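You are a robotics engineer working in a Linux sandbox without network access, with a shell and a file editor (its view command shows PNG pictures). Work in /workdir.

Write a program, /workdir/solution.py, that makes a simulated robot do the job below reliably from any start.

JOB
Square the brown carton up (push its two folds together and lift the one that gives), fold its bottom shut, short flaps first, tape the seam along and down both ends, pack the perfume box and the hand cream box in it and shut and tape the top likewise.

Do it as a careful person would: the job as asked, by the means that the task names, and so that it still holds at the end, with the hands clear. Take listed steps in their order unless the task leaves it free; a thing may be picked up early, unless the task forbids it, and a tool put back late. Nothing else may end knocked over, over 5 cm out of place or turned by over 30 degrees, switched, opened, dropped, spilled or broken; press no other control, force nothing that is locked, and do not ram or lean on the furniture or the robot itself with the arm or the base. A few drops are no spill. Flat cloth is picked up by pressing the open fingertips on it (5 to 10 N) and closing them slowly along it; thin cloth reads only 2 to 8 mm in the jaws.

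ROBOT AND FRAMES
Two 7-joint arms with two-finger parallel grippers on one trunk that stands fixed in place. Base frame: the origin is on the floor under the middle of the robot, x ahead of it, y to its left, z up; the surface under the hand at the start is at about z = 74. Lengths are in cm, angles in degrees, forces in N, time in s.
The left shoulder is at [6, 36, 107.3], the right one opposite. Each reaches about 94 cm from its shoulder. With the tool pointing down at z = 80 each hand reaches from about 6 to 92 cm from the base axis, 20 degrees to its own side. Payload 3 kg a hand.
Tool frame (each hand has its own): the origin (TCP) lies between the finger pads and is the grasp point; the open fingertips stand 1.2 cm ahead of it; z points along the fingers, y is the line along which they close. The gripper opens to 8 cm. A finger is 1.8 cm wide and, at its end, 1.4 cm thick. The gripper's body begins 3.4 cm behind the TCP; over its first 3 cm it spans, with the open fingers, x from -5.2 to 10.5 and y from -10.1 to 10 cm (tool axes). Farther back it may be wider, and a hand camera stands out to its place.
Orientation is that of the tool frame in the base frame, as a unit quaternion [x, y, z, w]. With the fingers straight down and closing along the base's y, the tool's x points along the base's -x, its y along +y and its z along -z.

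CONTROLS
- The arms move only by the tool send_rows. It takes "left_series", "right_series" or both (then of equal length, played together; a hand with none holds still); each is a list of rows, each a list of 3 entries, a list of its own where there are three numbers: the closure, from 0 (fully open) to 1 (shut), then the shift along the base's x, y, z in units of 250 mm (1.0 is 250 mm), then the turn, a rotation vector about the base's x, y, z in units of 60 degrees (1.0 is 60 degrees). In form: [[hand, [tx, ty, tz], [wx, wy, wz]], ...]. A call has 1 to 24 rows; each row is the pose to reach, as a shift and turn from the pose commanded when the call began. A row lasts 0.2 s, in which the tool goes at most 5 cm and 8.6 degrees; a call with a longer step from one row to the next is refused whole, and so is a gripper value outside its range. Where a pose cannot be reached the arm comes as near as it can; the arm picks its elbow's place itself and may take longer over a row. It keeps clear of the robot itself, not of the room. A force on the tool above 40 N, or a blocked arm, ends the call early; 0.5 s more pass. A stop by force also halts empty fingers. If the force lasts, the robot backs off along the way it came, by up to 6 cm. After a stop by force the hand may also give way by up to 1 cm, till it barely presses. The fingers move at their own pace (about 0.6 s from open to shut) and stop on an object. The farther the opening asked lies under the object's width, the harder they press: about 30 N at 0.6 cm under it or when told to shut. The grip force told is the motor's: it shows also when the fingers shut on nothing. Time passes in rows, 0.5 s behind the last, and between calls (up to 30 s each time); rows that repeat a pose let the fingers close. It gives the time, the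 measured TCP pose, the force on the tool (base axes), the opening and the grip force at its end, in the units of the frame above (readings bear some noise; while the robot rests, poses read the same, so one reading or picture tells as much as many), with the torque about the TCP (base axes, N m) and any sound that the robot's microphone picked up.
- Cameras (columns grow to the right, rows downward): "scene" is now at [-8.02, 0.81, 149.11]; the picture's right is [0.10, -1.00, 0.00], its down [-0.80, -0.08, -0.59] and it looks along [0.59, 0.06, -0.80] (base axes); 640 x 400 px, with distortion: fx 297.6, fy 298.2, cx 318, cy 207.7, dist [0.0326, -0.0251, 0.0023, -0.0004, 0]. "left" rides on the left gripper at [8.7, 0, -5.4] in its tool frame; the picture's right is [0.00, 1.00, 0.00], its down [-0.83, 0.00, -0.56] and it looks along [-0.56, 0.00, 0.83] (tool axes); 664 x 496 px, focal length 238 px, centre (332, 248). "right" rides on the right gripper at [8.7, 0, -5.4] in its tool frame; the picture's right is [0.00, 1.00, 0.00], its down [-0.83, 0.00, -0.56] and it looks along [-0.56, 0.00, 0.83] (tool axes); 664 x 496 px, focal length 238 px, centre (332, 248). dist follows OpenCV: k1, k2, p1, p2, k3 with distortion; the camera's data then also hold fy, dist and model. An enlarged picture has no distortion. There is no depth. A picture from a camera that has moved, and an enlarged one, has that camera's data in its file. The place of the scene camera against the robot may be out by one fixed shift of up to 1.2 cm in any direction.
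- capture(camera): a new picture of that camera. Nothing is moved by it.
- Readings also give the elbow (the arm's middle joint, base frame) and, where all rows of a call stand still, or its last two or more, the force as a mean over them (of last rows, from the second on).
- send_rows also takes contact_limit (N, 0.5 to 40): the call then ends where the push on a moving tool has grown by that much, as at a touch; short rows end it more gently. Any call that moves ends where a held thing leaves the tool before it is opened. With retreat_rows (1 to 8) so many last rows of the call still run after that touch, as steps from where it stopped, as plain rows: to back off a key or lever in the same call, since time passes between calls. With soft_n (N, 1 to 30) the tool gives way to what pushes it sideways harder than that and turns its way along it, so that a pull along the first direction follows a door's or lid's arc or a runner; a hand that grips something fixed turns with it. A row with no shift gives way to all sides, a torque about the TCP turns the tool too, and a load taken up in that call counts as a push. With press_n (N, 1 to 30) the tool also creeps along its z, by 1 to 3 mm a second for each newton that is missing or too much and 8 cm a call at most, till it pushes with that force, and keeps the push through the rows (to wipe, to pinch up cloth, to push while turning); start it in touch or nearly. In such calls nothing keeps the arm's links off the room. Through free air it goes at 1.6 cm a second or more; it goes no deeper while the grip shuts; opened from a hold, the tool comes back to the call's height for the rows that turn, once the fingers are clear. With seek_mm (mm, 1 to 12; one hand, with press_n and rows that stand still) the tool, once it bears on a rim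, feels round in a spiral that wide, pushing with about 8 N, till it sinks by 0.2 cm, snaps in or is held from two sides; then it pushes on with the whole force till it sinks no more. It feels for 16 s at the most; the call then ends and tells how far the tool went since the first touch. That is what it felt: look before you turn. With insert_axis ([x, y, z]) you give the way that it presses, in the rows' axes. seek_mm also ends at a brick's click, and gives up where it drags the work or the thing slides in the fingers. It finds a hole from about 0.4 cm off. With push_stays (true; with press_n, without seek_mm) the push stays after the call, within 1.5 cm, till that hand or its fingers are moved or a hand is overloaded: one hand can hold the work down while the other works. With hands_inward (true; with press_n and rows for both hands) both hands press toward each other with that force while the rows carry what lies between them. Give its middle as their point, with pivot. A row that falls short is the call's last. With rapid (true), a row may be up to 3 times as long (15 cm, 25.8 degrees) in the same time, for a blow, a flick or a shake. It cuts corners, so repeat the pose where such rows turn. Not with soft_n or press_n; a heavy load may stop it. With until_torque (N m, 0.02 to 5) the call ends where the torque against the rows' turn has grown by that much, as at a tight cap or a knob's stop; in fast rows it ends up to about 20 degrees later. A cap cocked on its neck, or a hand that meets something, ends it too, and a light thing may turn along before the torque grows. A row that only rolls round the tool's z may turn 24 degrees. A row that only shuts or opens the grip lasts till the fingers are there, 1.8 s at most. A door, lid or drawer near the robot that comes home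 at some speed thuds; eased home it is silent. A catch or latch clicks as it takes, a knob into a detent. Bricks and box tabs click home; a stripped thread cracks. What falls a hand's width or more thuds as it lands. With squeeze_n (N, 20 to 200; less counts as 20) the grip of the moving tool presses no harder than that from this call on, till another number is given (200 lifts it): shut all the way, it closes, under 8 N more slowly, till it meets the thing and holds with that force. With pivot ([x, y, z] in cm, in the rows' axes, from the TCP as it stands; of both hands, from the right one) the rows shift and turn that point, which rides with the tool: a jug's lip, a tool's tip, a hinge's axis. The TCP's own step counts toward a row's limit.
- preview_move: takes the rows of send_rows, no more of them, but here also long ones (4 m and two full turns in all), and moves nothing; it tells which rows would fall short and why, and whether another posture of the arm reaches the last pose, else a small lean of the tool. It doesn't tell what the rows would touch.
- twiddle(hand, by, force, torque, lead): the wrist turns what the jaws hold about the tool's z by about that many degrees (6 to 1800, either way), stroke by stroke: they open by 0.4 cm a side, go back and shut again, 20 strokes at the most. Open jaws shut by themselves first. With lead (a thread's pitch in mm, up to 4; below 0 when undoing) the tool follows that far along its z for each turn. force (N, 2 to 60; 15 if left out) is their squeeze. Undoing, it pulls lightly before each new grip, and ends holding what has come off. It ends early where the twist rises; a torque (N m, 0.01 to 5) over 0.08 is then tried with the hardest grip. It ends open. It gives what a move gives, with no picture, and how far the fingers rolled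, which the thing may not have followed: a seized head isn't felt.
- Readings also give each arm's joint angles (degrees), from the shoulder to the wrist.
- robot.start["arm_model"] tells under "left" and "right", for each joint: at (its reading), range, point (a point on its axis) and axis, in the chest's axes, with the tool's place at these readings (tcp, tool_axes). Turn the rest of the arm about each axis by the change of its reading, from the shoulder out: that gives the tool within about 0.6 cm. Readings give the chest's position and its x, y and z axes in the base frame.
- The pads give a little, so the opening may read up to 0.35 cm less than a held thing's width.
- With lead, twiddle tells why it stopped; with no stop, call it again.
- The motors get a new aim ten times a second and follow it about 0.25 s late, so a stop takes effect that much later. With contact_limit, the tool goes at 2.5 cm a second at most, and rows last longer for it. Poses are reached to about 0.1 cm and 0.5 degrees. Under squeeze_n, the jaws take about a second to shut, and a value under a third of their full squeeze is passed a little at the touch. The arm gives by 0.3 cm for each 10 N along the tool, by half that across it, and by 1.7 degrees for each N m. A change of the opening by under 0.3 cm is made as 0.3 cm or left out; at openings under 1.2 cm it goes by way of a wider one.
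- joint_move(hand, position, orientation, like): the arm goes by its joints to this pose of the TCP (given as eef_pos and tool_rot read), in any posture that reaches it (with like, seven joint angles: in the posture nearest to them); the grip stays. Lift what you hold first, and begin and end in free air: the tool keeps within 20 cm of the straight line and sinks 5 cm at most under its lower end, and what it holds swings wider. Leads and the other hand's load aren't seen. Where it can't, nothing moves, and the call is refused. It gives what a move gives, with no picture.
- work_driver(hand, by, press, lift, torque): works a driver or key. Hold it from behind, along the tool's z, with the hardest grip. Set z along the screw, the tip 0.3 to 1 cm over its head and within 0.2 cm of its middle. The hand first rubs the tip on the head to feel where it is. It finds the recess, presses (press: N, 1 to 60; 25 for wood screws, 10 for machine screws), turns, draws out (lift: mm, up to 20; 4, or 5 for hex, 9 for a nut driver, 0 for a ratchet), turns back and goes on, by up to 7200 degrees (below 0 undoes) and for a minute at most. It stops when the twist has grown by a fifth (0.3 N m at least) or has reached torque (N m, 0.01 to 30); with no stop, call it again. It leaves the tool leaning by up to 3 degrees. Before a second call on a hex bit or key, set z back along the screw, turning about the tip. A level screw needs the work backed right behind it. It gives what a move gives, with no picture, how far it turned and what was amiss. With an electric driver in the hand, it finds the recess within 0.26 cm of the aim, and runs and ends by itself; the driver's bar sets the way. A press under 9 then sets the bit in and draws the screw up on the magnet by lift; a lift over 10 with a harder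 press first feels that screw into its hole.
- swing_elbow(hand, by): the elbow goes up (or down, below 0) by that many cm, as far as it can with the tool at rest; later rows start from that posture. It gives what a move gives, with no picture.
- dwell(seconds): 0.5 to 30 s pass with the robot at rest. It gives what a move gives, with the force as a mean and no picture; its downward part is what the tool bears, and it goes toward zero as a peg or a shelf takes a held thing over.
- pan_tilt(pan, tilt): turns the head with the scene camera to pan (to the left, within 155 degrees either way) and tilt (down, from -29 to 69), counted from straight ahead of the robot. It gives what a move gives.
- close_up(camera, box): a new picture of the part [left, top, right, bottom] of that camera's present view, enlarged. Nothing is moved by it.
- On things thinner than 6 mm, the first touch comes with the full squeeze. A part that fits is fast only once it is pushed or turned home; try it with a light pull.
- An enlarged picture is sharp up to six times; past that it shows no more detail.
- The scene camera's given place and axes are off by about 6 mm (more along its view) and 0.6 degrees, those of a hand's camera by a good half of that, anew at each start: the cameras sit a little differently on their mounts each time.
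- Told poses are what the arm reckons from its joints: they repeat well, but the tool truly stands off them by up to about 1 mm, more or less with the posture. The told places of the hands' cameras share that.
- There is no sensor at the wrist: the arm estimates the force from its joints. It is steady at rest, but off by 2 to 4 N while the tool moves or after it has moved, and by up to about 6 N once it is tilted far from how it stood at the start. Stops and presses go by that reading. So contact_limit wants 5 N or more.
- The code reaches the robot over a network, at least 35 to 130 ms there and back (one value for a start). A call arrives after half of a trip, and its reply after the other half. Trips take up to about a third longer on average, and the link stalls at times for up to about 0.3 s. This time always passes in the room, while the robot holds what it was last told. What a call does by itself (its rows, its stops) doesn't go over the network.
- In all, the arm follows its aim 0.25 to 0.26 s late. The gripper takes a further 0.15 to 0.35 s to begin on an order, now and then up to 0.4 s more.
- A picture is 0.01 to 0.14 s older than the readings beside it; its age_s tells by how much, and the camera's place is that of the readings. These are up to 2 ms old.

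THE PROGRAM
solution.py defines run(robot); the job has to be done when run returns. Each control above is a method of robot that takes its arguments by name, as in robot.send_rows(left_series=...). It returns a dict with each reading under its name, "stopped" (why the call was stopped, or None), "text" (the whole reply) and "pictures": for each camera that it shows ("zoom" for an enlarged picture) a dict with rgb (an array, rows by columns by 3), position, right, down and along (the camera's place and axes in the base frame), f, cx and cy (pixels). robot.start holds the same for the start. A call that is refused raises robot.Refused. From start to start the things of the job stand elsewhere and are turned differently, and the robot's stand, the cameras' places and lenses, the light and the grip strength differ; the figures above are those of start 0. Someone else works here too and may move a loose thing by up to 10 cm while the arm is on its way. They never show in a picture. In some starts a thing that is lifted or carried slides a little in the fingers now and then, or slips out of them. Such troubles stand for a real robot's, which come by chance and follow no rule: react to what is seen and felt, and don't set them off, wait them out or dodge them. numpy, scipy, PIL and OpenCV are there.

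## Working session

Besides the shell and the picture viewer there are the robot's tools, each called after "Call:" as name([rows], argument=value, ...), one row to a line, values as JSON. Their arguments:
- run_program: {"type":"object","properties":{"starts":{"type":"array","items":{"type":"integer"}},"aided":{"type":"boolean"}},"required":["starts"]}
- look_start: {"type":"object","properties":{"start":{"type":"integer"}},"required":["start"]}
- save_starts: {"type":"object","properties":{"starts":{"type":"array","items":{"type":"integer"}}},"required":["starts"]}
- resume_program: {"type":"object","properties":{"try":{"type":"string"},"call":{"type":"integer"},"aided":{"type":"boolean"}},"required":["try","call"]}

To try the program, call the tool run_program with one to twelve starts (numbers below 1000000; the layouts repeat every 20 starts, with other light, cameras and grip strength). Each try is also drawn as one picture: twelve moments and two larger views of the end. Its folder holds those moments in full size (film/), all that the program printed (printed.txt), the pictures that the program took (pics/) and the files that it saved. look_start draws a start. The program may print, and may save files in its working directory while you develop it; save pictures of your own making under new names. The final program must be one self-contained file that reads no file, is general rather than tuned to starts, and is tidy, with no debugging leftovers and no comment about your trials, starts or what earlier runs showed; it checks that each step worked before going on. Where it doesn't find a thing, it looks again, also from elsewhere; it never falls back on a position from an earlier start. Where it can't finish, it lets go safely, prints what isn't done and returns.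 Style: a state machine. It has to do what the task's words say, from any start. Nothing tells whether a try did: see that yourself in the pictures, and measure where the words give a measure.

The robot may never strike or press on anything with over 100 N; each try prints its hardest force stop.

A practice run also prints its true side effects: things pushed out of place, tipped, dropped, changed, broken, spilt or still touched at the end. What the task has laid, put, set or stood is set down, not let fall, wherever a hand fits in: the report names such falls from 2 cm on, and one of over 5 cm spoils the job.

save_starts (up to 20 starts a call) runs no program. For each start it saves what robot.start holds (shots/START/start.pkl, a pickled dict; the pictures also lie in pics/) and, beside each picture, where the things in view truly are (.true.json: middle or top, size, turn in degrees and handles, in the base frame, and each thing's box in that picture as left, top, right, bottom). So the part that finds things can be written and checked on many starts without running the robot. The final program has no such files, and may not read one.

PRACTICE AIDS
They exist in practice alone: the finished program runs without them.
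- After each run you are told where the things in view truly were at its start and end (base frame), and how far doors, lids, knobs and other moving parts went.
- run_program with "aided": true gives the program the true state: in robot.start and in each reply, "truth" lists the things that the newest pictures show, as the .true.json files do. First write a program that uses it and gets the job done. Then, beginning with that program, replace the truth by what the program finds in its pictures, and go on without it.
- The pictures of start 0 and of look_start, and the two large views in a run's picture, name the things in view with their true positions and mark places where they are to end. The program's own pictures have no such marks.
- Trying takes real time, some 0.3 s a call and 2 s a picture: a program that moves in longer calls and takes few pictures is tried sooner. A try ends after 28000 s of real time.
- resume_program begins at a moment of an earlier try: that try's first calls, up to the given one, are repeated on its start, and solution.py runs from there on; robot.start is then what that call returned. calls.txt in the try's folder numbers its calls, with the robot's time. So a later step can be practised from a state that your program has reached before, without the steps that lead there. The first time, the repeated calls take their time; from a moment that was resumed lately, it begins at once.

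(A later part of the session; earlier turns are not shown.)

```bash
cd /workdir; ls dev dev/src; wc -l dev/src/*; cat dev/src/10_base.py
```

```text
dev:
a.png
b.png
build_truth.sh
coll.py
exp.sh
kin.py
last.sh
layouts.py
lg.sh
lib0.py
m0.png
m1.png
mont.py
rect.py
src
steps.py
survey.py
t1.py
t2.py
t3.py
t4.py
tapekin.py
tapekin2.py
tapekin3.py
tp.sh

dev/src:
10_base.py
30_poses.py
40_job.py
dev_tail.py
truth_eyes.py
  246 dev/src/10_base.py
  219 dev/src/30_poses.py
  351 dev/src/40_job.py
   16 dev/src/dev_tail.py
   65 dev/src/truth_eyes.py
  897 total
"""Erect the brown carton, tape its bottom, pack two boxes and tape its top.

Lengths are in cm and angles in degrees, all in the base frame. The job runs as a
state machine (class Job); every state looks at its result before the next begins.
"""
import math
from collections import namedtuple

import cv2
import numpy as np
from scipy.optimize import least_squares
from scipy.spatial.transform import Rotation

X, Y, Z = np.eye(3)
HANDS = ('left', 'right')
SIDE = {'left': -1, 'right': 1}
TABLE = 74.0

# The carton. Its creases lie on the inner faces of the card.
LENGTH, WIDTH, CARD, FLAP = 22.0, 15.0, 0.36, 7.55
LONG_WALL, SHORT_WALL = 9.6, 8.8
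HALF_LENGTH, HALF_WIDTH = LENGTH / 2 + CARD, WIDTH / 2 + CARD
OPEN_END = LONG_WALL / 2 + FLAP     # from the middle of the walls to the flaps' free edges
SHUT_END = LONG_WALL / 2 + 0.2      # ... and to the outside of shut flaps
FLAT_HALF = (LENGTH + WIDTH) / 2

# The goods, in the order in which they are stacked, and the tray under them.
GOODS = {'perfume box': (11.5, 5.0, 3.8), 'hand cream box': (12.5, 4.2, 3.4)}
TRAY_SIZE, TRAY_FLOOR = (27.0, 17.0, 1.2), TABLE + 0.5

# The tape gun in its own frame: x toward the nose, z along the roll's axle.
GUN_ROLL, GUN_ROLL_RADIUS = np.array([3.6, 0.8, 0.0]), 5.45
GUN_ROLLER, GUN_ROLLER_RADIUS = np.array([14.15, -5.05, 0.0]), 1.2
GUN_GRIP = np.array([-3.8, -1.6, 0.0])
GUN_HANDLE = (12.8, 2.3)
GUN_HEIGHT = 5.8

TIP, PAD = 1.1, 0.85                # the fingertip's edges lie at tool z = TIP, x = +-PAD


class Trouble(Exception):
    """A step did not go as planned."""


# ---------------------------------------------------------------- geometry

def heading(yaw):
    return np.array([math.cos(math.radians(yaw)), math.sin(math.radians(yaw)), 0.0])


def yaw_of(vector):
    return math.degrees(math.atan2(vector[1], vector[0]))


def wrap(angle, period=360.0):
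    return (angle + period / 2) % period - period / 2


def turn(axis, angle):
    return Rotation.from_rotvec(np.asarray(axis) * math.radians(angle)).as_matrix()


def rotation_vector(R):
    return np.degrees(Rotation.from_matrix(R).as_rotvec())


def tool(camera_yaw, lean_yaw=0.0, lean=0.0):
    """The tool pointing down, its camera toward one yaw and its top leaning toward another."""
    x = heading(camera_yaw)
    return turn(heading(lean_yaw + 90), lean) @ np.column_stack([x, np.cross(x, Z), -Z])


class Pose(namedtuple('Pose', 'p R')):
    def by(self, shift):
        return Pose(self.p + shift, self.R)

    def up(self, height):
        return self.by(Z * height)

    def at_height(self, z):
        return self.up(z - self.p[2])


class Spot(namedtuple('Spot', 'x y yaw')):
    """A place and a direction on the table."""

    @property
    def along(self):
        return heading(self.yaw)

    @property
    def across(self):
        return heading(self.yaw + 90)

    def at(self, along=0.0, across=0.0, z=TABLE):
        return np.array([self.x, self.y, z]) + self.along * along + self.across * across

    def moved(self, along=0.0, across=0.0, yaw=0.0):
        return Spot(*self.at(along, across)[:2], self.yaw + yaw)

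    def toward(self, other, share):
        return Spot(*(np.array(self) + (np.array(other) - np.array(self)) * share))

    def facing(self, yaw, period=180.0):
        """The same thing, described by its direction nearest to this yaw."""
        return Spot(self.x, self.y, yaw + wrap(self.yaw - yaw, period))

    def distance(self, other):
        return math.hypot(self.x - other.x, self.y - other.y)

    def near(self, other, distance, angle):
        return self.distance(other) <= distance and abs(wrap(self.yaw - other.yaw)) <= angle


# ---------------------------------------------------------------- arms

class Leg:
    """The straight way between two poses; a wide swivel goes the way round that the wrist allows."""

    MIDDLE_YAW = {'left': 110, 'right': 230}

    def __init__(self, hand, start, end):
        first, last = (wrap(yaw_of(pose.R[:, 0]) - self.MIDDLE_YAW[hand]) for pose in (start, end))
        pointing_down = max(start.R[2, 2], end.R[2, 2]) < -0.7
        self.start, self.shift = start, end.p - start.p
        self.swivel = last - first if pointing_down and abs(last - first) > 120 else 0.0
        self.spin = rotation_vector(turn(Z, -self.swivel) @ end.R @ start.R.T)

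    def rows_needed(self, step):
        return max(1, math.ceil(np.linalg.norm(self.shift) / step - 1e-6),
                   math.ceil((abs(self.swivel) + np.linalg.norm(self.spin)) / 8 - 1e-6))

    def pose(self, share):
        return Pose(self.start.p + self.shift * share,
                    turn(Z, self.swivel * share) @ turn(self.spin, share) @ self.start.R)


class Arms:
    """Turns lists of poses into calls of the robot and keeps track of what it was told."""

    PARK = {'left': Pose(np.array([42.0, 26.0, 110.0]), tool(180)),
            'right': Pose(np.array([42.0, -44.0, 110.0]), tool(180))}
    PARK_JOINTS = {'left': [2.6, -33.1, 11.4, 145.7, 6.7, 66.9, 9.6],
                   'right': [-8.3, -33.4, -3.8, 146.5, -2.2, 66.8, -10.5]}
    CLEAR_HEIGHT = 107.0

    def __init__(self, robot):
        self.robot = robot
        self.reply = robot.start
        self.aim = {hand: self.pose(hand) for hand in HANDS}
        self.closure = {hand: min(1.0, max(0.0, 1 - self.opening(hand) / 8)) for hand in HANDS}
        self.sounds = ''

    def pose(self, hand):
        return Pose(np.array(self.reply[hand + '_eef_pos'], float),
                    Rotation.from_quat(self.reply[hand + '_tool_rot']).as_matrix())

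    def opening(self, hand):
        return self.reply[hand + '_grip_width']

    def force(self, hand):
        return np.array(self.reply.get(hand + '_mean force', self.reply[hand + '_wrist_force']))

    def sync(self, *hands):
        for hand in hands or HANDS:
            self.aim[hand] = self.pose(hand)

    def call(self, control, **arguments):
        try:
            self.reply = getattr(self.robot, control)(**arguments)
        except self.robot.Refused as refusal:
            raise Trouble('%s was refused: %s' % (control, refusal))
        self.sounds += ' '.join(line for line in self.reply['text'].split('\n') if 'heard' in line)
        return self.reply['stopped']

    def heard(self, sound):
        """Whether this sound came since the last time of asking."""
        sounds, self.sounds = self.sounds, ''
        return sound in sounds

    def play(self, paths, step=4.5, hold=0, **options):
        """Move the hands together through their lists of poses; True if a touch ended the move."""
        rows = {hand: [self.aim[hand]] for hand in paths}
        for poses in zip(*paths.values()):
            legs = {hand: Leg(hand, rows[hand][-1], pose) for hand, pose in zip(paths, poses)}
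            count = max(leg.rows_needed(step) for leg in legs.values())
            for hand, leg in legs.items():
                rows[hand] += [leg.pose(k / count) for k in range(1, count + 1)]
        rows = {hand: poses[1:] + poses[-1:] * hold for hand, poses in rows.items()}
        for first in range(0, max(map(len, rows.values())), 24):
            if self.send({hand: rows[hand][first:first + 24] for hand in paths}, options):
                return True
        return False

    def send(self, rows, options):
        series = {hand + '_series': [[float(self.closure[hand]), ((p - self.aim[hand].p) / 25).tolist(),
                                      (rotation_vector(R @ self.aim[hand].R.T) / 60).tolist()]
                                     for p, R in poses] for hand, poses in rows.items()}
        stopped = self.call('send_rows', **series, **options)
        if stopped:
            self.sync(*rows)
            if 'as much as was asked' in stopped:
                return True
            raise Trouble(stopped)
        for hand, poses in rows.items():
            self.aim[hand], pose = poses[-1], self.pose(hand)
            if 'press_n' in options:
                self.sync(hand)
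            elif (np.linalg.norm(pose.p - poses[-1].p) > 1.6
                  or np.linalg.norm(rotation_vector(pose.R @ poses[-1].R.T)) > 5):
                self.sync(*rows)
                raise Trouble('the %s hand did not reach its pose' % hand)
        return False

    def move(self, hand, poses, brace=False, **options):
        """Move one hand; with brace the other keeps pushing as it does."""
        paths = {hand: poses}
        if brace:
            other = HANDS[hand == 'left']
            paths[other] = [self.aim[other]] * len(poses)
        return self.play(paths, **options)

    def both(self, pose_of, ways, **options):
        """Move both hands through pose_of(hand, *way) for each way."""
        return self.play({hand: [pose_of(hand, *way) for way in ways] for hand in HANDS}, **options)

    def grip(self, hand, closure, **options):
        self.closure[hand] = closure
        self.move(hand, [self.aim[hand]], hold=6, **options)

    def touch(self, hand, direction, reach, step=0.06):
        """Feel slowly along a direction; True if something was met."""
        return self.move(hand, [self.aim[hand].by(direction * reach)], step=step, contact_limit=5)

    def park(self, *hands):
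        """Lift the hands clear and bring the arms to their resting posture, out of the scene's view."""
        hands = hands or HANDS
        paths = {}
        for hand in hands:
            lifted, goal = self.aim[hand].at_height(max(self.aim[hand].p[2], self.CLEAR_HEIGHT)), self.PARK[hand].p
            paths[hand] = [lifted, lifted.by(0.2 * (goal - lifted.p))]
        self.play(paths)
        for hand in hands:
            self.call('joint_move', hand=hand, position=self.PARK[hand].p.tolist(), like=self.PARK_JOINTS[hand],
                      orientation=Rotation.from_matrix(self.PARK[hand].R).as_quat().tolist())
            self.sync(hand)
```

```bash
cd /workdir; cat dev/src/30_poses.py
```

```text
# ---------------------------------------------------------------- where the hands go

def drag_pose(hand, middle, line_yaw, height):
    """Shut fingers on the flat carton, on either side of a middle point, cameras outward."""
    outward = line_yaw + (180 if hand == 'left' else 0)
    p = middle + heading(outward) * 10
    to_shoulder = np.array([6.0, -36.0 * SIDE[hand], p[2]]) - p
    R = tool(outward, yaw_of(to_shoulder), float(np.clip(3 * (np.linalg.norm(to_shoulder) - 75), 0, 20)))
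    return Pose(np.array([p[0], p[1], TABLE + height]) - R[:, 2] * TIP, R)


def fold_pose(hand, flat, along, height, lean=6.0):
    """The inner edge of the shut fingertips in a fold; along counts from the flat carton's left fold."""
    outward = flat.yaw + (180 if hand == 'left' else 0)
    R = tool(flat.yaw - 180, outward, lean)
    return Pose(flat.at(along - FLAT_HALF, 0, TABLE + height) - R @ [PAD * SIDE[hand], 0, TIP], R)


class Tumble(namedtuple('Tumble', 'half near far half_height side height roll dip')):
    """A quarter turn of the carton, pinched between both hands; its near face goes up.

    half: half the distance between the pinched walls. near, far, half_height: the carton's outline
    round its middle, seen along the pinch. side, height: where the fingers touch, toward the robot
    and up from the middle. roll, dip: how the hands are turned at first and how far they point down.
    """
    CLOSURE = 0.625

    def pose(self, hand, start, end, share, gap, lift):
        """start and end are spots whose yaw points from the left hand to the right one."""
        spot = start.toward(end, share)
        axis, near = spot.along, -spot.across
        tip = turn(axis, -90 * share)
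        foot = min((tip @ (near * a + Z * b))[2] for a in (self.near, -self.far)
                   for b in (-self.half_height[0], self.half_height[1]))
        outward = spot.yaw + (180 if hand == 'left' else 0)
        R = turn(axis, self.roll) @ tool(outward + 180, outward, 90 - self.dip)
        p = heading(outward) * (self.half + gap) + near * self.side + Z * self.height - R @ [PAD, 0, TIP]
        return Pose(spot.at(z=TABLE - foot + lift) + tip @ p, tip @ R)


STAND_UP = Tumble(HALF_LENGTH + 0.05, OPEN_END, OPEN_END, (HALF_WIDTH, HALF_WIDTH), 1.2, 3.4, 30, 7)
ONTO_END = Tumble(HALF_WIDTH, HALF_LENGTH, HALF_LENGTH, (OPEN_END, SHUT_END), 4.5, 1.5, 30, 10)
ONTO_BOTTOM = Tumble(HALF_WIDTH, OPEN_END, SHUT_END, (HALF_LENGTH, HALF_LENGTH), 4.2, 5.0, 90, 15)


def flap_pose(hinge, outward, angle, radius, gap, R, edges, face=1):
    """Fingertip edges against a flap that leans inward by angle: on its outer face (1) or inner (-1)."""
    c, s = math.cos(math.radians(angle)), math.sin(math.radians(angle))
    along, normal = Z * c - heading(outward) * s, face * (heading(outward) * c + Z * s)
    edges = np.array(edges) @ R.T
    return Pose(hinge + along * (radius - edges.mean(0) @ along)
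                + normal * (CARD / 2 + gap - (edges @ normal).min()), R)


def short_flap_pose(hand, spot, middle, angle, gap=0.0, radius=None):
    """The inner finger of an open hand on a short flap; middle is the height of the walls' middle."""
    outward = spot.yaw + (180 if hand == 'left' else 0)
    hinge = spot.at(SIDE[hand] * (LENGTH + CARD) / 2, 0, middle + SHORT_WALL / 2)
    radius = radius or np.interp(angle, [0, 70, 135], [5.5, 4.5, 3.6])
    edges = [[0, SIDE[hand] * y, TIP] for y in (4.0, 5.4)]
    return flap_pose(hinge, outward, angle, radius, gap, tool(spot.yaw - 90, outward, 15), edges)


def long_flap_pose(hand, spot, middle, angle, gap=0.0, radius=None, face=1):
    """Both fingers of an open hand on a long flap."""
    outward = spot.yaw + 90 * SIDE[hand]
    hinge = spot.at(0, SIDE[hand] * (WIDTH + CARD) / 2, middle + LONG_WALL / 2)
    radius = radius or np.interp(angle, [0, 90], [5.5, 4.4])
    R = tool(outward, outward, 25 if face > 0 else 15)
    return flap_pose(hinge, outward, angle, radius, gap, R, [[-PAD, 0, TIP], [PAD, 0, TIP]], face)


def holding_pose(spot, along, z, lean):
    """The open left hand with a finger on each long flap, its lowest edge at z."""
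    R = tool(spot.yaw - 25, spot.yaw - 25, lean)
    p = spot.at(along) - R[:, 2] * TIP
    return Pose(np.array([p[0], p[1], z - (R @ [PAD, 0, TIP])[2]]), R)


def gun_grip_pose(gun):
    return Pose(gun.at(*GUN_GRIP[:2], TABLE + GUN_HEIGHT / 2), tool(gun.yaw + 180))


def gun_raising(gun, seam_yaw):
    """Poses that tip the gun up over its nose, so that the grip never bears it level, and face it along the seam."""
    start, poses = gun_grip_pose(gun).p, []
    for share in np.linspace(0, 1, 19):
        pitch = math.radians(90 * share)
        height = (GUN_ROLLER[0] + GUN_ROLLER_RADIUS - GUN_GRIP[0]) * math.sin(pitch) + GUN_HEIGHT / 2 * math.cos(pitch)
        p = [start[0] - max(0, start[0] - 52) * share, start[1], TABLE + height + 0.3 + 4 * share ** 3]
        yaw = gun.yaw + (seam_yaw - 270 - gun.yaw) * share
        poses.append(Pose(np.array(p), turn(Z, yaw) @ turn(Y, 90 * share) @ tool(180)))
    return poses


def gun_axes(spot, angle):
    """The gun's axes over the seam; angle is that of its nose below the way along the seam."""
    c, s = math.cos(math.radians(angle)), math.sin(math.radians(angle))
    return np.column_stack([c * spot.along - s * Z, -s * spot.along - c * Z, spot.across])


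def roller_pose(spot, along, z, angle):
    """The right hand's pose that puts the gun's roller at this place over the seam."""
    axes = gun_axes(spot, angle)
    return Pose(spot.at(along, 0, z) + axes @ (GUN_GRIP - GUN_ROLLER), axes @ tool(180))


def roller_place(pose):
    return pose.p + pose.R @ tool(180).T @ (GUN_ROLLER - GUN_GRIP)


def box_pose(box, top):
    """The left hand on a box's sides, camera toward the box's yaw and tilted up to clear the carton's rim."""
    return Pose(box.at(0.6, 0, top - 0.8), tool(box.yaw, box.yaw + 180, 18))


# ---------------------------------------------------------------- room on the table

def hand_points():
    fingers = [[x, y, z] for x in (-0.9, 0.9) for y in (-1.6, 0, 1.6) for z in (TIP, -1.5)]
    body = [[x, y, z] for x in (-1.9, 1.9) for y in np.linspace(-10.1, 10.1, 7) for z in (-3.4, -7, -11)]
    blocks = [[x, y, z] for x in (-5.3, 7.3, 10.8) for y in (-2, 2) for z in (-4.8, -8.5)]
    wrist = [heading(a) * r + Z * z for a in range(0, 360, 45) for r, z in ((4.4, -11), (4.6, -16), (5.6, -21))]
    return np.array(fingers + body + blocks + wrist, float)


HAND_POINTS = hand_points()
Obstacle = namedtuple('Obstacle', 'spot half radius height')


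def points_of(poses):
    return np.vstack([HAND_POINTS @ R.T + p for p, R in poses])


def outline(spot, half_along, half_across):
    steps = np.linspace(-1, 1, 13)
    rim = [(a, b) for a in steps for b in (-1, 1)] + [(a, b) for a in (-1, 1) for b in steps]
    return np.array([spot.at(a * half_along, b * half_across) for a, b in rim])


class Room:
    """What stands on the table, and where the carton can be worked on."""

    def __init__(self, edge, leaflet, goods, gun):
        self.edge = edge
        first, second = goods.values()
        tray = Spot((first.x + second.x) / 2, (first.y + second.y) / 2, yaw_of(first.at() - second.at()))
        self.obstacles = [Obstacle(tray, np.array(TRAY_SIZE[:2]) / 2, 0, TRAY_SIZE[2] + 1.5)]
        self.obstacles += [Obstacle(goods[name], np.array(size[:2]) / 2, 0, TRAY_FLOOR - TABLE + size[2])
                           for name, size in GOODS.items()]
        self.obstacles += [Obstacle(gun.moved(*GUN_ROLL[:2]), (0, 0), GUN_ROLL_RADIUS, GUN_HEIGHT),
                           Obstacle(gun.moved(10.5, -3, -29), (4, 0), 2.2, GUN_HEIGHT),
                           Obstacle(gun.moved(-8.9, GUN_GRIP[1]), (GUN_HANDLE[0] / 2, 0), 1.2, 4.2),
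                           Obstacle(leaflet.moved(8), (8, 21), 0, 26)]

    def clearance(self, points):
        """The least distance of these points (..., n, 3) from anything on the table."""
        least = np.inf
        for spot, half, radius, height in self.obstacles:
            local = (points - spot.at()) @ np.column_stack([spot.along, spot.across])
            beside = np.linalg.norm(np.maximum(np.abs(local) - half, 0), axis=-1) - radius
            above = points[..., 2] - TABLE - height
            distance = np.where(np.maximum(beside, above) < 0, np.maximum(beside, above),
                                np.hypot(np.maximum(beside, 0), np.maximum(above, 0)))
            least = np.minimum(least, distance.min(-1))
        return least

    def roomiest(self, points, wish, xs, ys, enough=2.5, pull=0.05):
        """The place for points (given round the origin) that has room and lies near the wished one."""
        grid = np.array([[x, y, 0] for x in xs for y in ys], float)
        room = np.minimum(self.clearance(grid[:, None] + points), enough)
        return grid[np.argmax(room - pull * np.linalg.norm(grid[:, :2] - wish[:2], axis=1)), :2]

    def station(self):
        """Where the carton stands while it is closed, turned over and packed."""
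        x = max(53.0, self.edge + 11)
        line = Spot(0, 0, FOLD_YAW)
        poses = [STAND_UP.pose(hand, line, line, 1, gap, 0) for hand in HANDS for gap in (0, 2.5)]
        poses += [short_flap_pose(hand, line, TABLE + SHUT_END, 160) for hand in HANDS]
        poses += [ONTO_BOTTOM.pose(hand, Spot(0, 0, 273), Spot(0, 0, 285), share, gap, 0)
                  for hand in HANDS for share in (0, 1) for gap in (0, 2.5)]
        points = np.vstack([points_of(poses)] + [outline(Spot(0, 0, yaw), HALF_LENGTH + 1, HALF_WIDTH + 1)
                                                 for yaw in (195, 220, 245)])
        return Spot(*self.roomiest(points, (x, -13), [x], np.arange(-19, -8.9)), FOLD_YAW)

    def squaring_points(self, flat):
        tube = flat.moved(TUBE_SHIFT)
        poses = [fold_pose('left', flat, -FOLD_GAP, 0.35), fold_pose('left', flat, 11, 1.1, 28),
                 fold_pose('right', flat, 2 * FLAT_HALF + FOLD_GAP, 0.9)]
        poses += [STAND_UP.pose(hand, tube, tube, 0, gap, 0) for hand in HANDS for gap in (0, 3)]
        return np.vstack([points_of(poses), outline(flat, FLAT_HALF, OPEN_END)])

    def squaring_spot(self, station):
        """Where the flat carton should lie so that the hands can open it and pick it up."""
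        xs, ys = np.arange(max(self.edge + 9, 43), max(self.edge + 14, 65)), np.arange(-25, -3.9)
        spots = [Spot(*self.roomiest(self.squaring_points(Spot(0, 0, yaw)), station, xs, ys), yaw)
                 for yaw in (250, 260, 270, 280)]
        return max(spots, key=lambda spot: min(self.clearance(self.squaring_points(spot)), 2.5)
                   - 0.05 * spot.distance(station) - 0.02 * abs(spot.yaw - 268))

    def drag_path(self, start, goal):
        """Spots through which the flat carton can be slid and turned to its goal."""
        count = max(2, math.ceil(abs(goal.yaw - start.yaw) / 10))
        path = [start]
        for share in np.arange(count) / count:
            wish = start.toward(goal, share)
            if share == 0 and abs(goal.yaw - start.yaw) < 15:
                continue
            xs = [x for x in np.arange(-8, 8.1) + path[-1].x if self.edge + 9 < x] or [self.edge + 10]
            points = outline(Spot(0, 0, wish.yaw), FLAT_HALF, OPEN_END)
            path.append(Spot(*self.roomiest(points, wish, xs, np.arange(-8, 8.1) + path[-1].y, 2.0), wish.yaw))
        return path + [goal]


FOLD_YAW = 245.0        # the carton's direction while its short flaps are folded and while it is packed
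FOLD_GAP = 1.3          # how far outside the flat carton's folds the fingers come down
TUBE_SHIFT = 4.5        # how far the middle moves to the right when the flat carton is opened
```

```bash
cd /workdir; cat dev/src/40_job.py
```

```text
# ---------------------------------------------------------------- the job

class Job:
    """Each state is a method that returns the next state."""

    def __init__(self, robot):
        self.arms = Arms(robot)
        self.eyes = Eyes(robot, self.arms)
        self.carton = self.room = self.station = self.gun = None
        self.stance = 'flat'
        self.packed = []

    def run(self):
        state = self.survey
        while state:
            state = state()

    @property
    def middle(self):
        """The height of the middle of the walls."""
        return TABLE + (OPEN_END if self.stance == 'bottom up' else SHUT_END)

    @property
    def tape_yaw(self):
        return float(np.interp(self.station.x, [53, 65], [205, 192]))

    def look(self, flaps):
        self.arms.park()
        self.carton = self.eyes.carton(self.stance, flaps, self.carton)

    # ---- opening the flat carton

    def survey(self):
        self.arms.park()
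        edge, leaflet, self.goods, self.gun, self.carton = self.eyes.survey()
        self.room = Room(edge, leaflet, self.goods, self.gun)
        self.station = self.room.station()
        return self.place_flat

    def place_flat(self):
        """Press on the flat carton with both hands and slide it to where it can be opened."""
        arms, goal = self.arms, self.room.squaring_spot(self.station)
        flat = self.carton = self.carton.facing(goal.yaw, 360)
        if flat.near(goal, 2.5, 5) and self.room.clearance(self.room.squaring_points(flat)) > min(
                1.0, self.room.clearance(self.room.squaring_points(goal)) - 0.7):
            return self.square
        path = [spot for spot in self.room.drag_path(flat, goal) if abs(spot.yaw - flat.yaw) < 72]
        line = 270 - (path[-1].yaw - flat.yaw) / 2
        offset = turn(Z, -flat.yaw) @ heading(line - 90) * 4

        def pose(hand, spot, height):
            return drag_pose(hand, spot.at(*offset[:2]), line + spot.yaw - flat.yaw, height)
        arms.closure = {hand: 1.0 for hand in HANDS}
        arms.both(pose, [(flat, 22), (flat, 9)])
        self.carton = self.eyes.flat_from_hands(flat)
        if not self.carton.near(flat, 2, 5):
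            return self.place_flat
        arms.both(pose, [(flat, 1.9)])
        arms.both(pose, [(flat, 1.3)], step=0.3, hold=6, press_n=7)
        sunk = {hand: pose(hand, flat, 0).p[2] - arms.aim[hand].p[2] for hand in HANDS}
        arms.both(lambda hand, spot: pose(hand, spot, -sunk[hand]), [(spot,) for spot in path],
                  step=1.2, hold=1, press_n=7)
        arms.both(pose, [(path[-1], 9)])
        arms.sync()
        self.carton = self.eyes.flat_from_hands(path[-1].moved(*(self.carton.at() - flat.at()) @ turn(Z, flat.yaw)[:, :2]))
        return self.place_flat

    def square(self):
        """Push the folds together, lift the right one, and bend the walls past square so that they stay."""
        arms, flat = self.arms, self.carton

        def left(along, height=0.35, lean=6.0):
            return fold_pose('left', flat, along, height, lean)

        def right(angle, shift=0.0):
            arc = heading(angle) * WIDTH
            return fold_pose('right', flat, LENGTH + arc[0] + shift, CARD + arc[1])
        arms.closure = {hand: 1.0 for hand in HANDS}

        def outside(*lifts):
            return {'left': [left(-FOLD_GAP).up(lift) for lift in lifts],
                    'right': [right(2, FOLD_GAP).up(lift) for lift in lifts]}
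        arms.play(outside(20, 8))
        self.carton = self.eyes.flat_from_hands(flat)
        if not self.carton.near(flat, 1, 2):
            return self.place_flat
        flat = self.carton
        arms.sync()
        arms.play(outside(8, 1.5))
        arms.play(outside(0), step=0.4, hold=2)
        self.eyes.note('down')
        arms.play({'left': [left(0.7)], 'right': [right(2, -0.7)]}, step=0.3, hold=3)
        self.eyes.note('squeezed')
        angles = [3, 4, 6, 8, 10, 13, 16, 20, 25, 30, 35, 40]
        bites = np.interp(angles, [2, 8, 20, 35], [0.7, 0.6, 0.15, 0.0])
        arms.play({'left': [left(bite) for bite in bites],
                   'right': [right(angle, -bite) for angle, bite in zip(angles, bites)]}, hold=1)
        self.eyes.note('opened 40')
        angles = np.linspace(42, 84, 22)
        slides = np.interp(angles, [42, 46, 72], [0.3, 1, 11])
        heights = np.interp(angles, [40, 44], [0.35, 1.1])
        leans = np.interp(angles, [50, 62, 84], [6, 12, 28])
        arms.play({'left': [left(*way) for way in zip(slides, heights, leans)],
                   'right': [right(*way) for way in zip(angles, slides)]}, hold=2)
        self.eyes.note('opened 84')
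        arms.move('right', [arms.aim['right'].up(-0.35)], hold=2, brace=True)
        arms.move('left', [arms.aim['left'].by(3 * Z - 2 * flat.along)], step=1, brace=True)
        arms.move('left', [left(-3, 18, 0)], hold=2, brace=True)
        arms.sync('right')
        start = arms.aim['right']
        arms.move('right', [start.by(right(angle).p - right(86).p) for angle in np.linspace(86, 130, 22)],
                  hold=2, press_n=14)
        self.eyes.note('overfolded')
        arms.call('dwell', seconds=14)
        arms.sync('right')
        start = arms.aim['right']
        arms.move('right', [start.by(right(angle).p - right(132).p).up((132 - angle) * 0.04)
                            for angle in np.linspace(130, 90, 15)], hold=1)
        arms.move('right', [arms.aim['right'].up(6)])
        self.stance, self.carton = 'lying', flat.moved(TUBE_SHIFT)
        self.look((0, 0))
        return self.stand_up

    # ---- turning the carton

    def tumble(self, tumble, start, end):
        arms = self.arms

        def pose(hand, share, gap, lift):
            return tumble.pose(hand, start, end, share, gap, lift)
        arms.closure = {hand: Tumble.CLOSURE for hand in HANDS}
        arms.both(pose, [(0, 6, 12), (0, 2.5, 0)])
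        self.eyes.note('beside')
        arms.sync()
        arms.both(pose, [(0, -0.3, 0)], step=0.5, hold=3)
        self.eyes.note('pinched')
        arms.both(pose, [(share, -0.3, 1.2) for share in np.linspace(0, 1, 19)], step=1.5, hold=2)
        self.eyes.note('turned')
        arms.both(pose, [(1, -0.3, 0.1)], step=0.4, hold=2)
        arms.both(pose, [(1, 2, 0.1)], step=0.5)
        arms.both(pose, [(1, 5, 12)])

    def stand_up(self):
        """Stand the open tube on its top flaps."""
        goal = self.station._replace(yaw=float(np.interp(self.station.x, [53, 62], [FOLD_YAW, 262])))
        self.tumble(STAND_UP, self.carton, goal)
        self.stance, self.carton = 'bottom up', goal
        self.look((0, 0))
        return self.fold_short_flaps

    def turn_onto_end(self):
        goal = self.station._replace(yaw=183.0)
        self.tumble(ONTO_END, self.carton.moved(yaw=90), goal.moved(yaw=90))
        self.stance, self.carton = 'on end', goal
        self.look((0, 0))
        return self.turn_onto_bottom

    def turn_onto_bottom(self):
        goal = self.station._replace(yaw=195.0)
        self.tumble(ONTO_BOTTOM, self.carton.moved(yaw=90), goal.moved(yaw=90))
        self.stance, self.carton = 'upright', goal
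        self.look((0, 0))
        return self.open_top

    def swivel(self, goal, flap_angle):
        """Take the carton between the hands by its long flaps and turn it on the table."""
        arms, start = self.arms, self.carton

        def pose(hand, spot, *way):
            return long_flap_pose(hand, spot, self.middle, *way)
        arms.closure = {hand: 0.0 for hand in HANDS}
        arms.both(lambda hand: Pose(start.at(0, 20 * SIDE[hand], 107), tool(180 if hand == 'left' else 260)), [()])
        arms.both(pose, [(start, flap_angle, 3, 12), (start, flap_angle, 2.5)])
        arms.both(pose, [(start, angle) for angle in np.linspace(flap_angle, 12, 6)], step=1.5)
        arms.both(pose, [(start.toward(goal, share), 12) for share in np.linspace(0, 1, 13)], step=1.5, hold=1)
        self.carton = goal
        self.eyes.note('swivelled')

    # ---- closing an end

    def fold_short_flaps(self):
        """Fold both short flaps far past level and hold them there, so that they stay down."""
        arms = self.arms

        def pose(hand, *way):
            return short_flap_pose(hand, self.carton, self.middle, *way)
        arms.closure = {hand: 0.0 for hand in HANDS}
        arms.both(pose, [(0, 2.5, 13), (0, 2.5)])
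        arms.both(pose, [(angle,) for angle in range(0, 161, 5)], hold=2)
        self.eyes.note('short over')
        arms.call('dwell', seconds=6)
        arms.both(pose, [(angle,) for angle in range(160, 55, -10)] + [(60, 1, 4.5)])
        self.look((90, 0 if self.stance == 'bottom up' else -47))
        return self.fold_long_flaps

    def fold_long_flaps(self):
        arms = self.arms
        self.swivel(self.station._replace(yaw=self.tape_yaw), 0 if self.stance == 'bottom up' else -50)

        def pose(hand, *way):
            return long_flap_pose(hand, self.carton, self.middle, *way)
        arms.both(pose, [(angle, -0.5 * angle / 90) for angle in range(18, 91, 6)], hold=12)
        self.eyes.note('long shut')
        arms.both(pose, [(angle, 0.2) for angle in (80, 65, 50, 35)] + [(30, 3, 7)])
        self.look((90, 49))
        return self.take_gun

    def take_gun(self):
        arms = self.arms
        arms.closure['right'] = 0.2
        arms.move('right', [gun_grip_pose(self.gun).up(height) for height in (25, 9)])
        self.gun = self.eyes.gun_from_hand(self.gun)
        grip = gun_grip_pose(self.gun)
        arms.move('right', [grip.up(4), grip], hold=1)
        arms.grip('right', 1.0, squeeze_n=200)
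        self.eyes.held_gun('gripped')
        arms.move('right', gun_raising(self.gun, self.carton.yaw), step=2)
        self.eyes.held_gun('raised')
        return self.tape

    def press_flaps(self, along, lean, approach):
        """The left hand comes down on both long flaps and keeps pressing."""
        top = self.middle + SHUT_END
        pose = holding_pose(self.carton, along, top, lean)
        self.arms.closure['left'] = 0.0
        self.arms.move('left', [pose.up(approach + 4).by(-16 * self.carton.across), pose.up(approach)])
        self.arms.move('left', [pose.up(-0.1)], step=0.8)
        self.arms.move('left', [self.arms.aim['left']], hold=8, press_n=18, push_stays=True)

    def release_flaps(self):
        lifted = self.arms.aim['left'].up(5)
        self.arms.move('left', [lifted, lifted.up(3).by(-22 * self.carton.across)], brace=True)

    def tape(self):
        """Roll the tape up the far wall, along the seam and down the near wall, and cut it."""
        arms, spot, top = self.arms, self.carton, self.middle + SHUT_END
        reach = HALF_LENGTH + GUN_ROLLER_RADIUS

        def pose(along, height, angle):
            return roller_pose(spot, along, top + height, angle)

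        def roll(ways, step=0.5):
            arms.move('right', [pose(*way) for way in ways], step=step, hold=2)
            self.eyes.note('rolled %.1f %.1f' % ways[-1][:2], spot, top)

        def roller():
            offset = roller_place(arms.pose('right')) - spot.at(z=top)
            return offset @ spot.along, offset[2]
        ready = pose(-reach - 4, 2, 98)
        arms.move('right', [arms.aim['right'].at_height(ready.p[2]), ready.by(12 * spot.across), ready,
                            pose(-reach - 2.5, -5.5, 98)])
        self.press_flaps(7.5, 12, 7)
        arms.sync('right')
        self.eyes.held_gun('ready')
        self.eyes.note('free', spot, top)
        far, near = -reach, reach
        roll([(far + 1.2, -5.5, 98)], step=0.3)
        roll([(far + 1.2, -3.5, 98)])
        roll([(far + 1.2, -1.3, 98), (far + 0.9, 0.5, 98), (far + 1.1, 1.6, 98), (far + 1.9, 1.9, 98)])
        arms.touch('right', -Z, 1.8)
        level = roller()[1]
        self.eyes.note('top', spot, top)
        roll([(far + 1.9, level - 0.12, 98), (-5, level - 0.12, 98)])
        self.release_flaps()
        roll([(0, level - 0.17, 108), (5, level - 0.25, 120), (9, level - 0.3, 130)], step=1)
        self.press_flaps(-6, 0, 5)
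        roll([(near - 1.6, level - 0.25, 136), (near - 0.8, level - 0.2, 139), (near + 0.6, level - 0.5, 140),
              (near + 1.1, -0.5, 140), (near + 1.1, -1.8, 140)])
        roll([(near - 0.5, -1.8, 140)], step=0.25)
        arms.heard('snap')
        roll([(near - 0.5, -5.5, 140)])
        for angle, bite in ((134, 0.5), (129, 0.45), (124, 0.2), (119, -0.05)):
            roll([(near - bite, -5.5, angle)])
            if arms.heard('snap'):
                break
        arms.move('right', [pose(near + 4, -5.5, 125)], step=1)
        self.release_flaps()
        return self.return_gun

    def return_gun(self):
        arms, spot, top = self.arms, self.carton, self.middle + SHUT_END
        lowering = gun_raising(self.gun, spot.yaw)[::-1]
        away = roller_pose(spot, 16, top + 2, 100)
        arms.move('right', [away, away.by(14 * spot.across - 6 * spot.along), lowering[0].up(6), lowering[0]])
        self.eyes.held_gun('back')
        arms.move('right', lowering, step=2)
        arms.touch('right', -Z, 0.8, step=0.1)
        self.eyes.note('gun down')
        arms.grip('right', 0.2)
        arms.move('right', [arms.aim['right'].up(9)])
        self.gun = self.eyes.gun_from_hand(self.gun)
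        self.look('taped')
        end = -HALF_LENGTH - 4.5
        arms.move('left', [Pose(spot.at(end, -8, top + 14), tool(spot.yaw - 150)), Pose(spot.at(end, 0, top + 5), tool(spot.yaw - 180))])
        self.eyes.far_tail(spot, top)
        arms.park('left')
        return self.turn_onto_end if self.stance == 'bottom up' else None

    # ---- packing

    def open_top(self):
        """Turn the carton to the left arm and bend its long flaps outward to make room for the hand."""
        arms = self.arms
        self.swivel(self.station, 0)
        arms.both(lambda hand, *way: long_flap_pose(hand, self.carton, self.middle, *way), [(0, 2), (0, 2, 11)])

        def pose(hand, angle, gap=0.0, radius=5.5):
            return long_flap_pose(hand, self.carton, self.middle, angle, gap, radius, face=-1)
        arms.both(pose, [(0, 1.2, 11), (0, 1.2)])
        arms.both(pose, [(angle,) for angle in np.linspace(0, -95, 17)], hold=5)
        arms.both(pose, [(angle, 0.2) for angle in np.linspace(-95, -35, 5)] + [(-20, 0, 12)])
        self.look((0, -47))
        return self.pack

    def pack(self):
        """Lay the next box across the middle of the carton, where the short flaps sweep past it."""
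        arms = self.arms
        name = next(name for name in GOODS if name not in self.packed)
        length, width, height = GOODS[name]
        box, top = self.goods[name].facing(50), TRAY_FLOOR + height
        opened = 1 - (width + 2.4) / 8
        arms.closure['left'] = opened
        arms.move('left', [box_pose(box, top).at_height(98)])
        arms.move('left', [box_pose(box, top).up(9)])
        box = self.eyes.box_from_hand(name, box)
        arms.move('left', [box_pose(box, top).up(3), box_pose(box, top)], hold=1)
        arms.grip('left', 1.0, squeeze_n=20)
        self.eyes.note('box gripped')
        arms.move('left', [box_pose(box, top).up(3)], step=1)
        arms.move('left', [box_pose(box, top).at_height(99)])
        place = self.carton.moved(yaw=-270)
        top = TABLE + CARD + sum(GOODS[other][2] for other in self.packed) + height
        arms.move('left', [box_pose(place, top).at_height(99)])
        self.eyes.held_box(name)
        arms.sync('left')
        goal = box_pose(place, top)
        arms.move('left', [goal.at_height(96), goal.up(1)], step=1.5)
        arms.move('left', [goal.up(0.3)], step=0.3, hold=1)
        self.eyes.note('box set')
        arms.grip('left', opened)
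        arms.move('left', [goal.at_height(97)], step=2)
        self.eyes.packed_box(name)
        self.packed.append(name)
        self.look((0, -47))
        return self.pack if len(self.packed) < len(GOODS) else self.fold_short_flaps


def run(robot):
    Job(robot).run()
```

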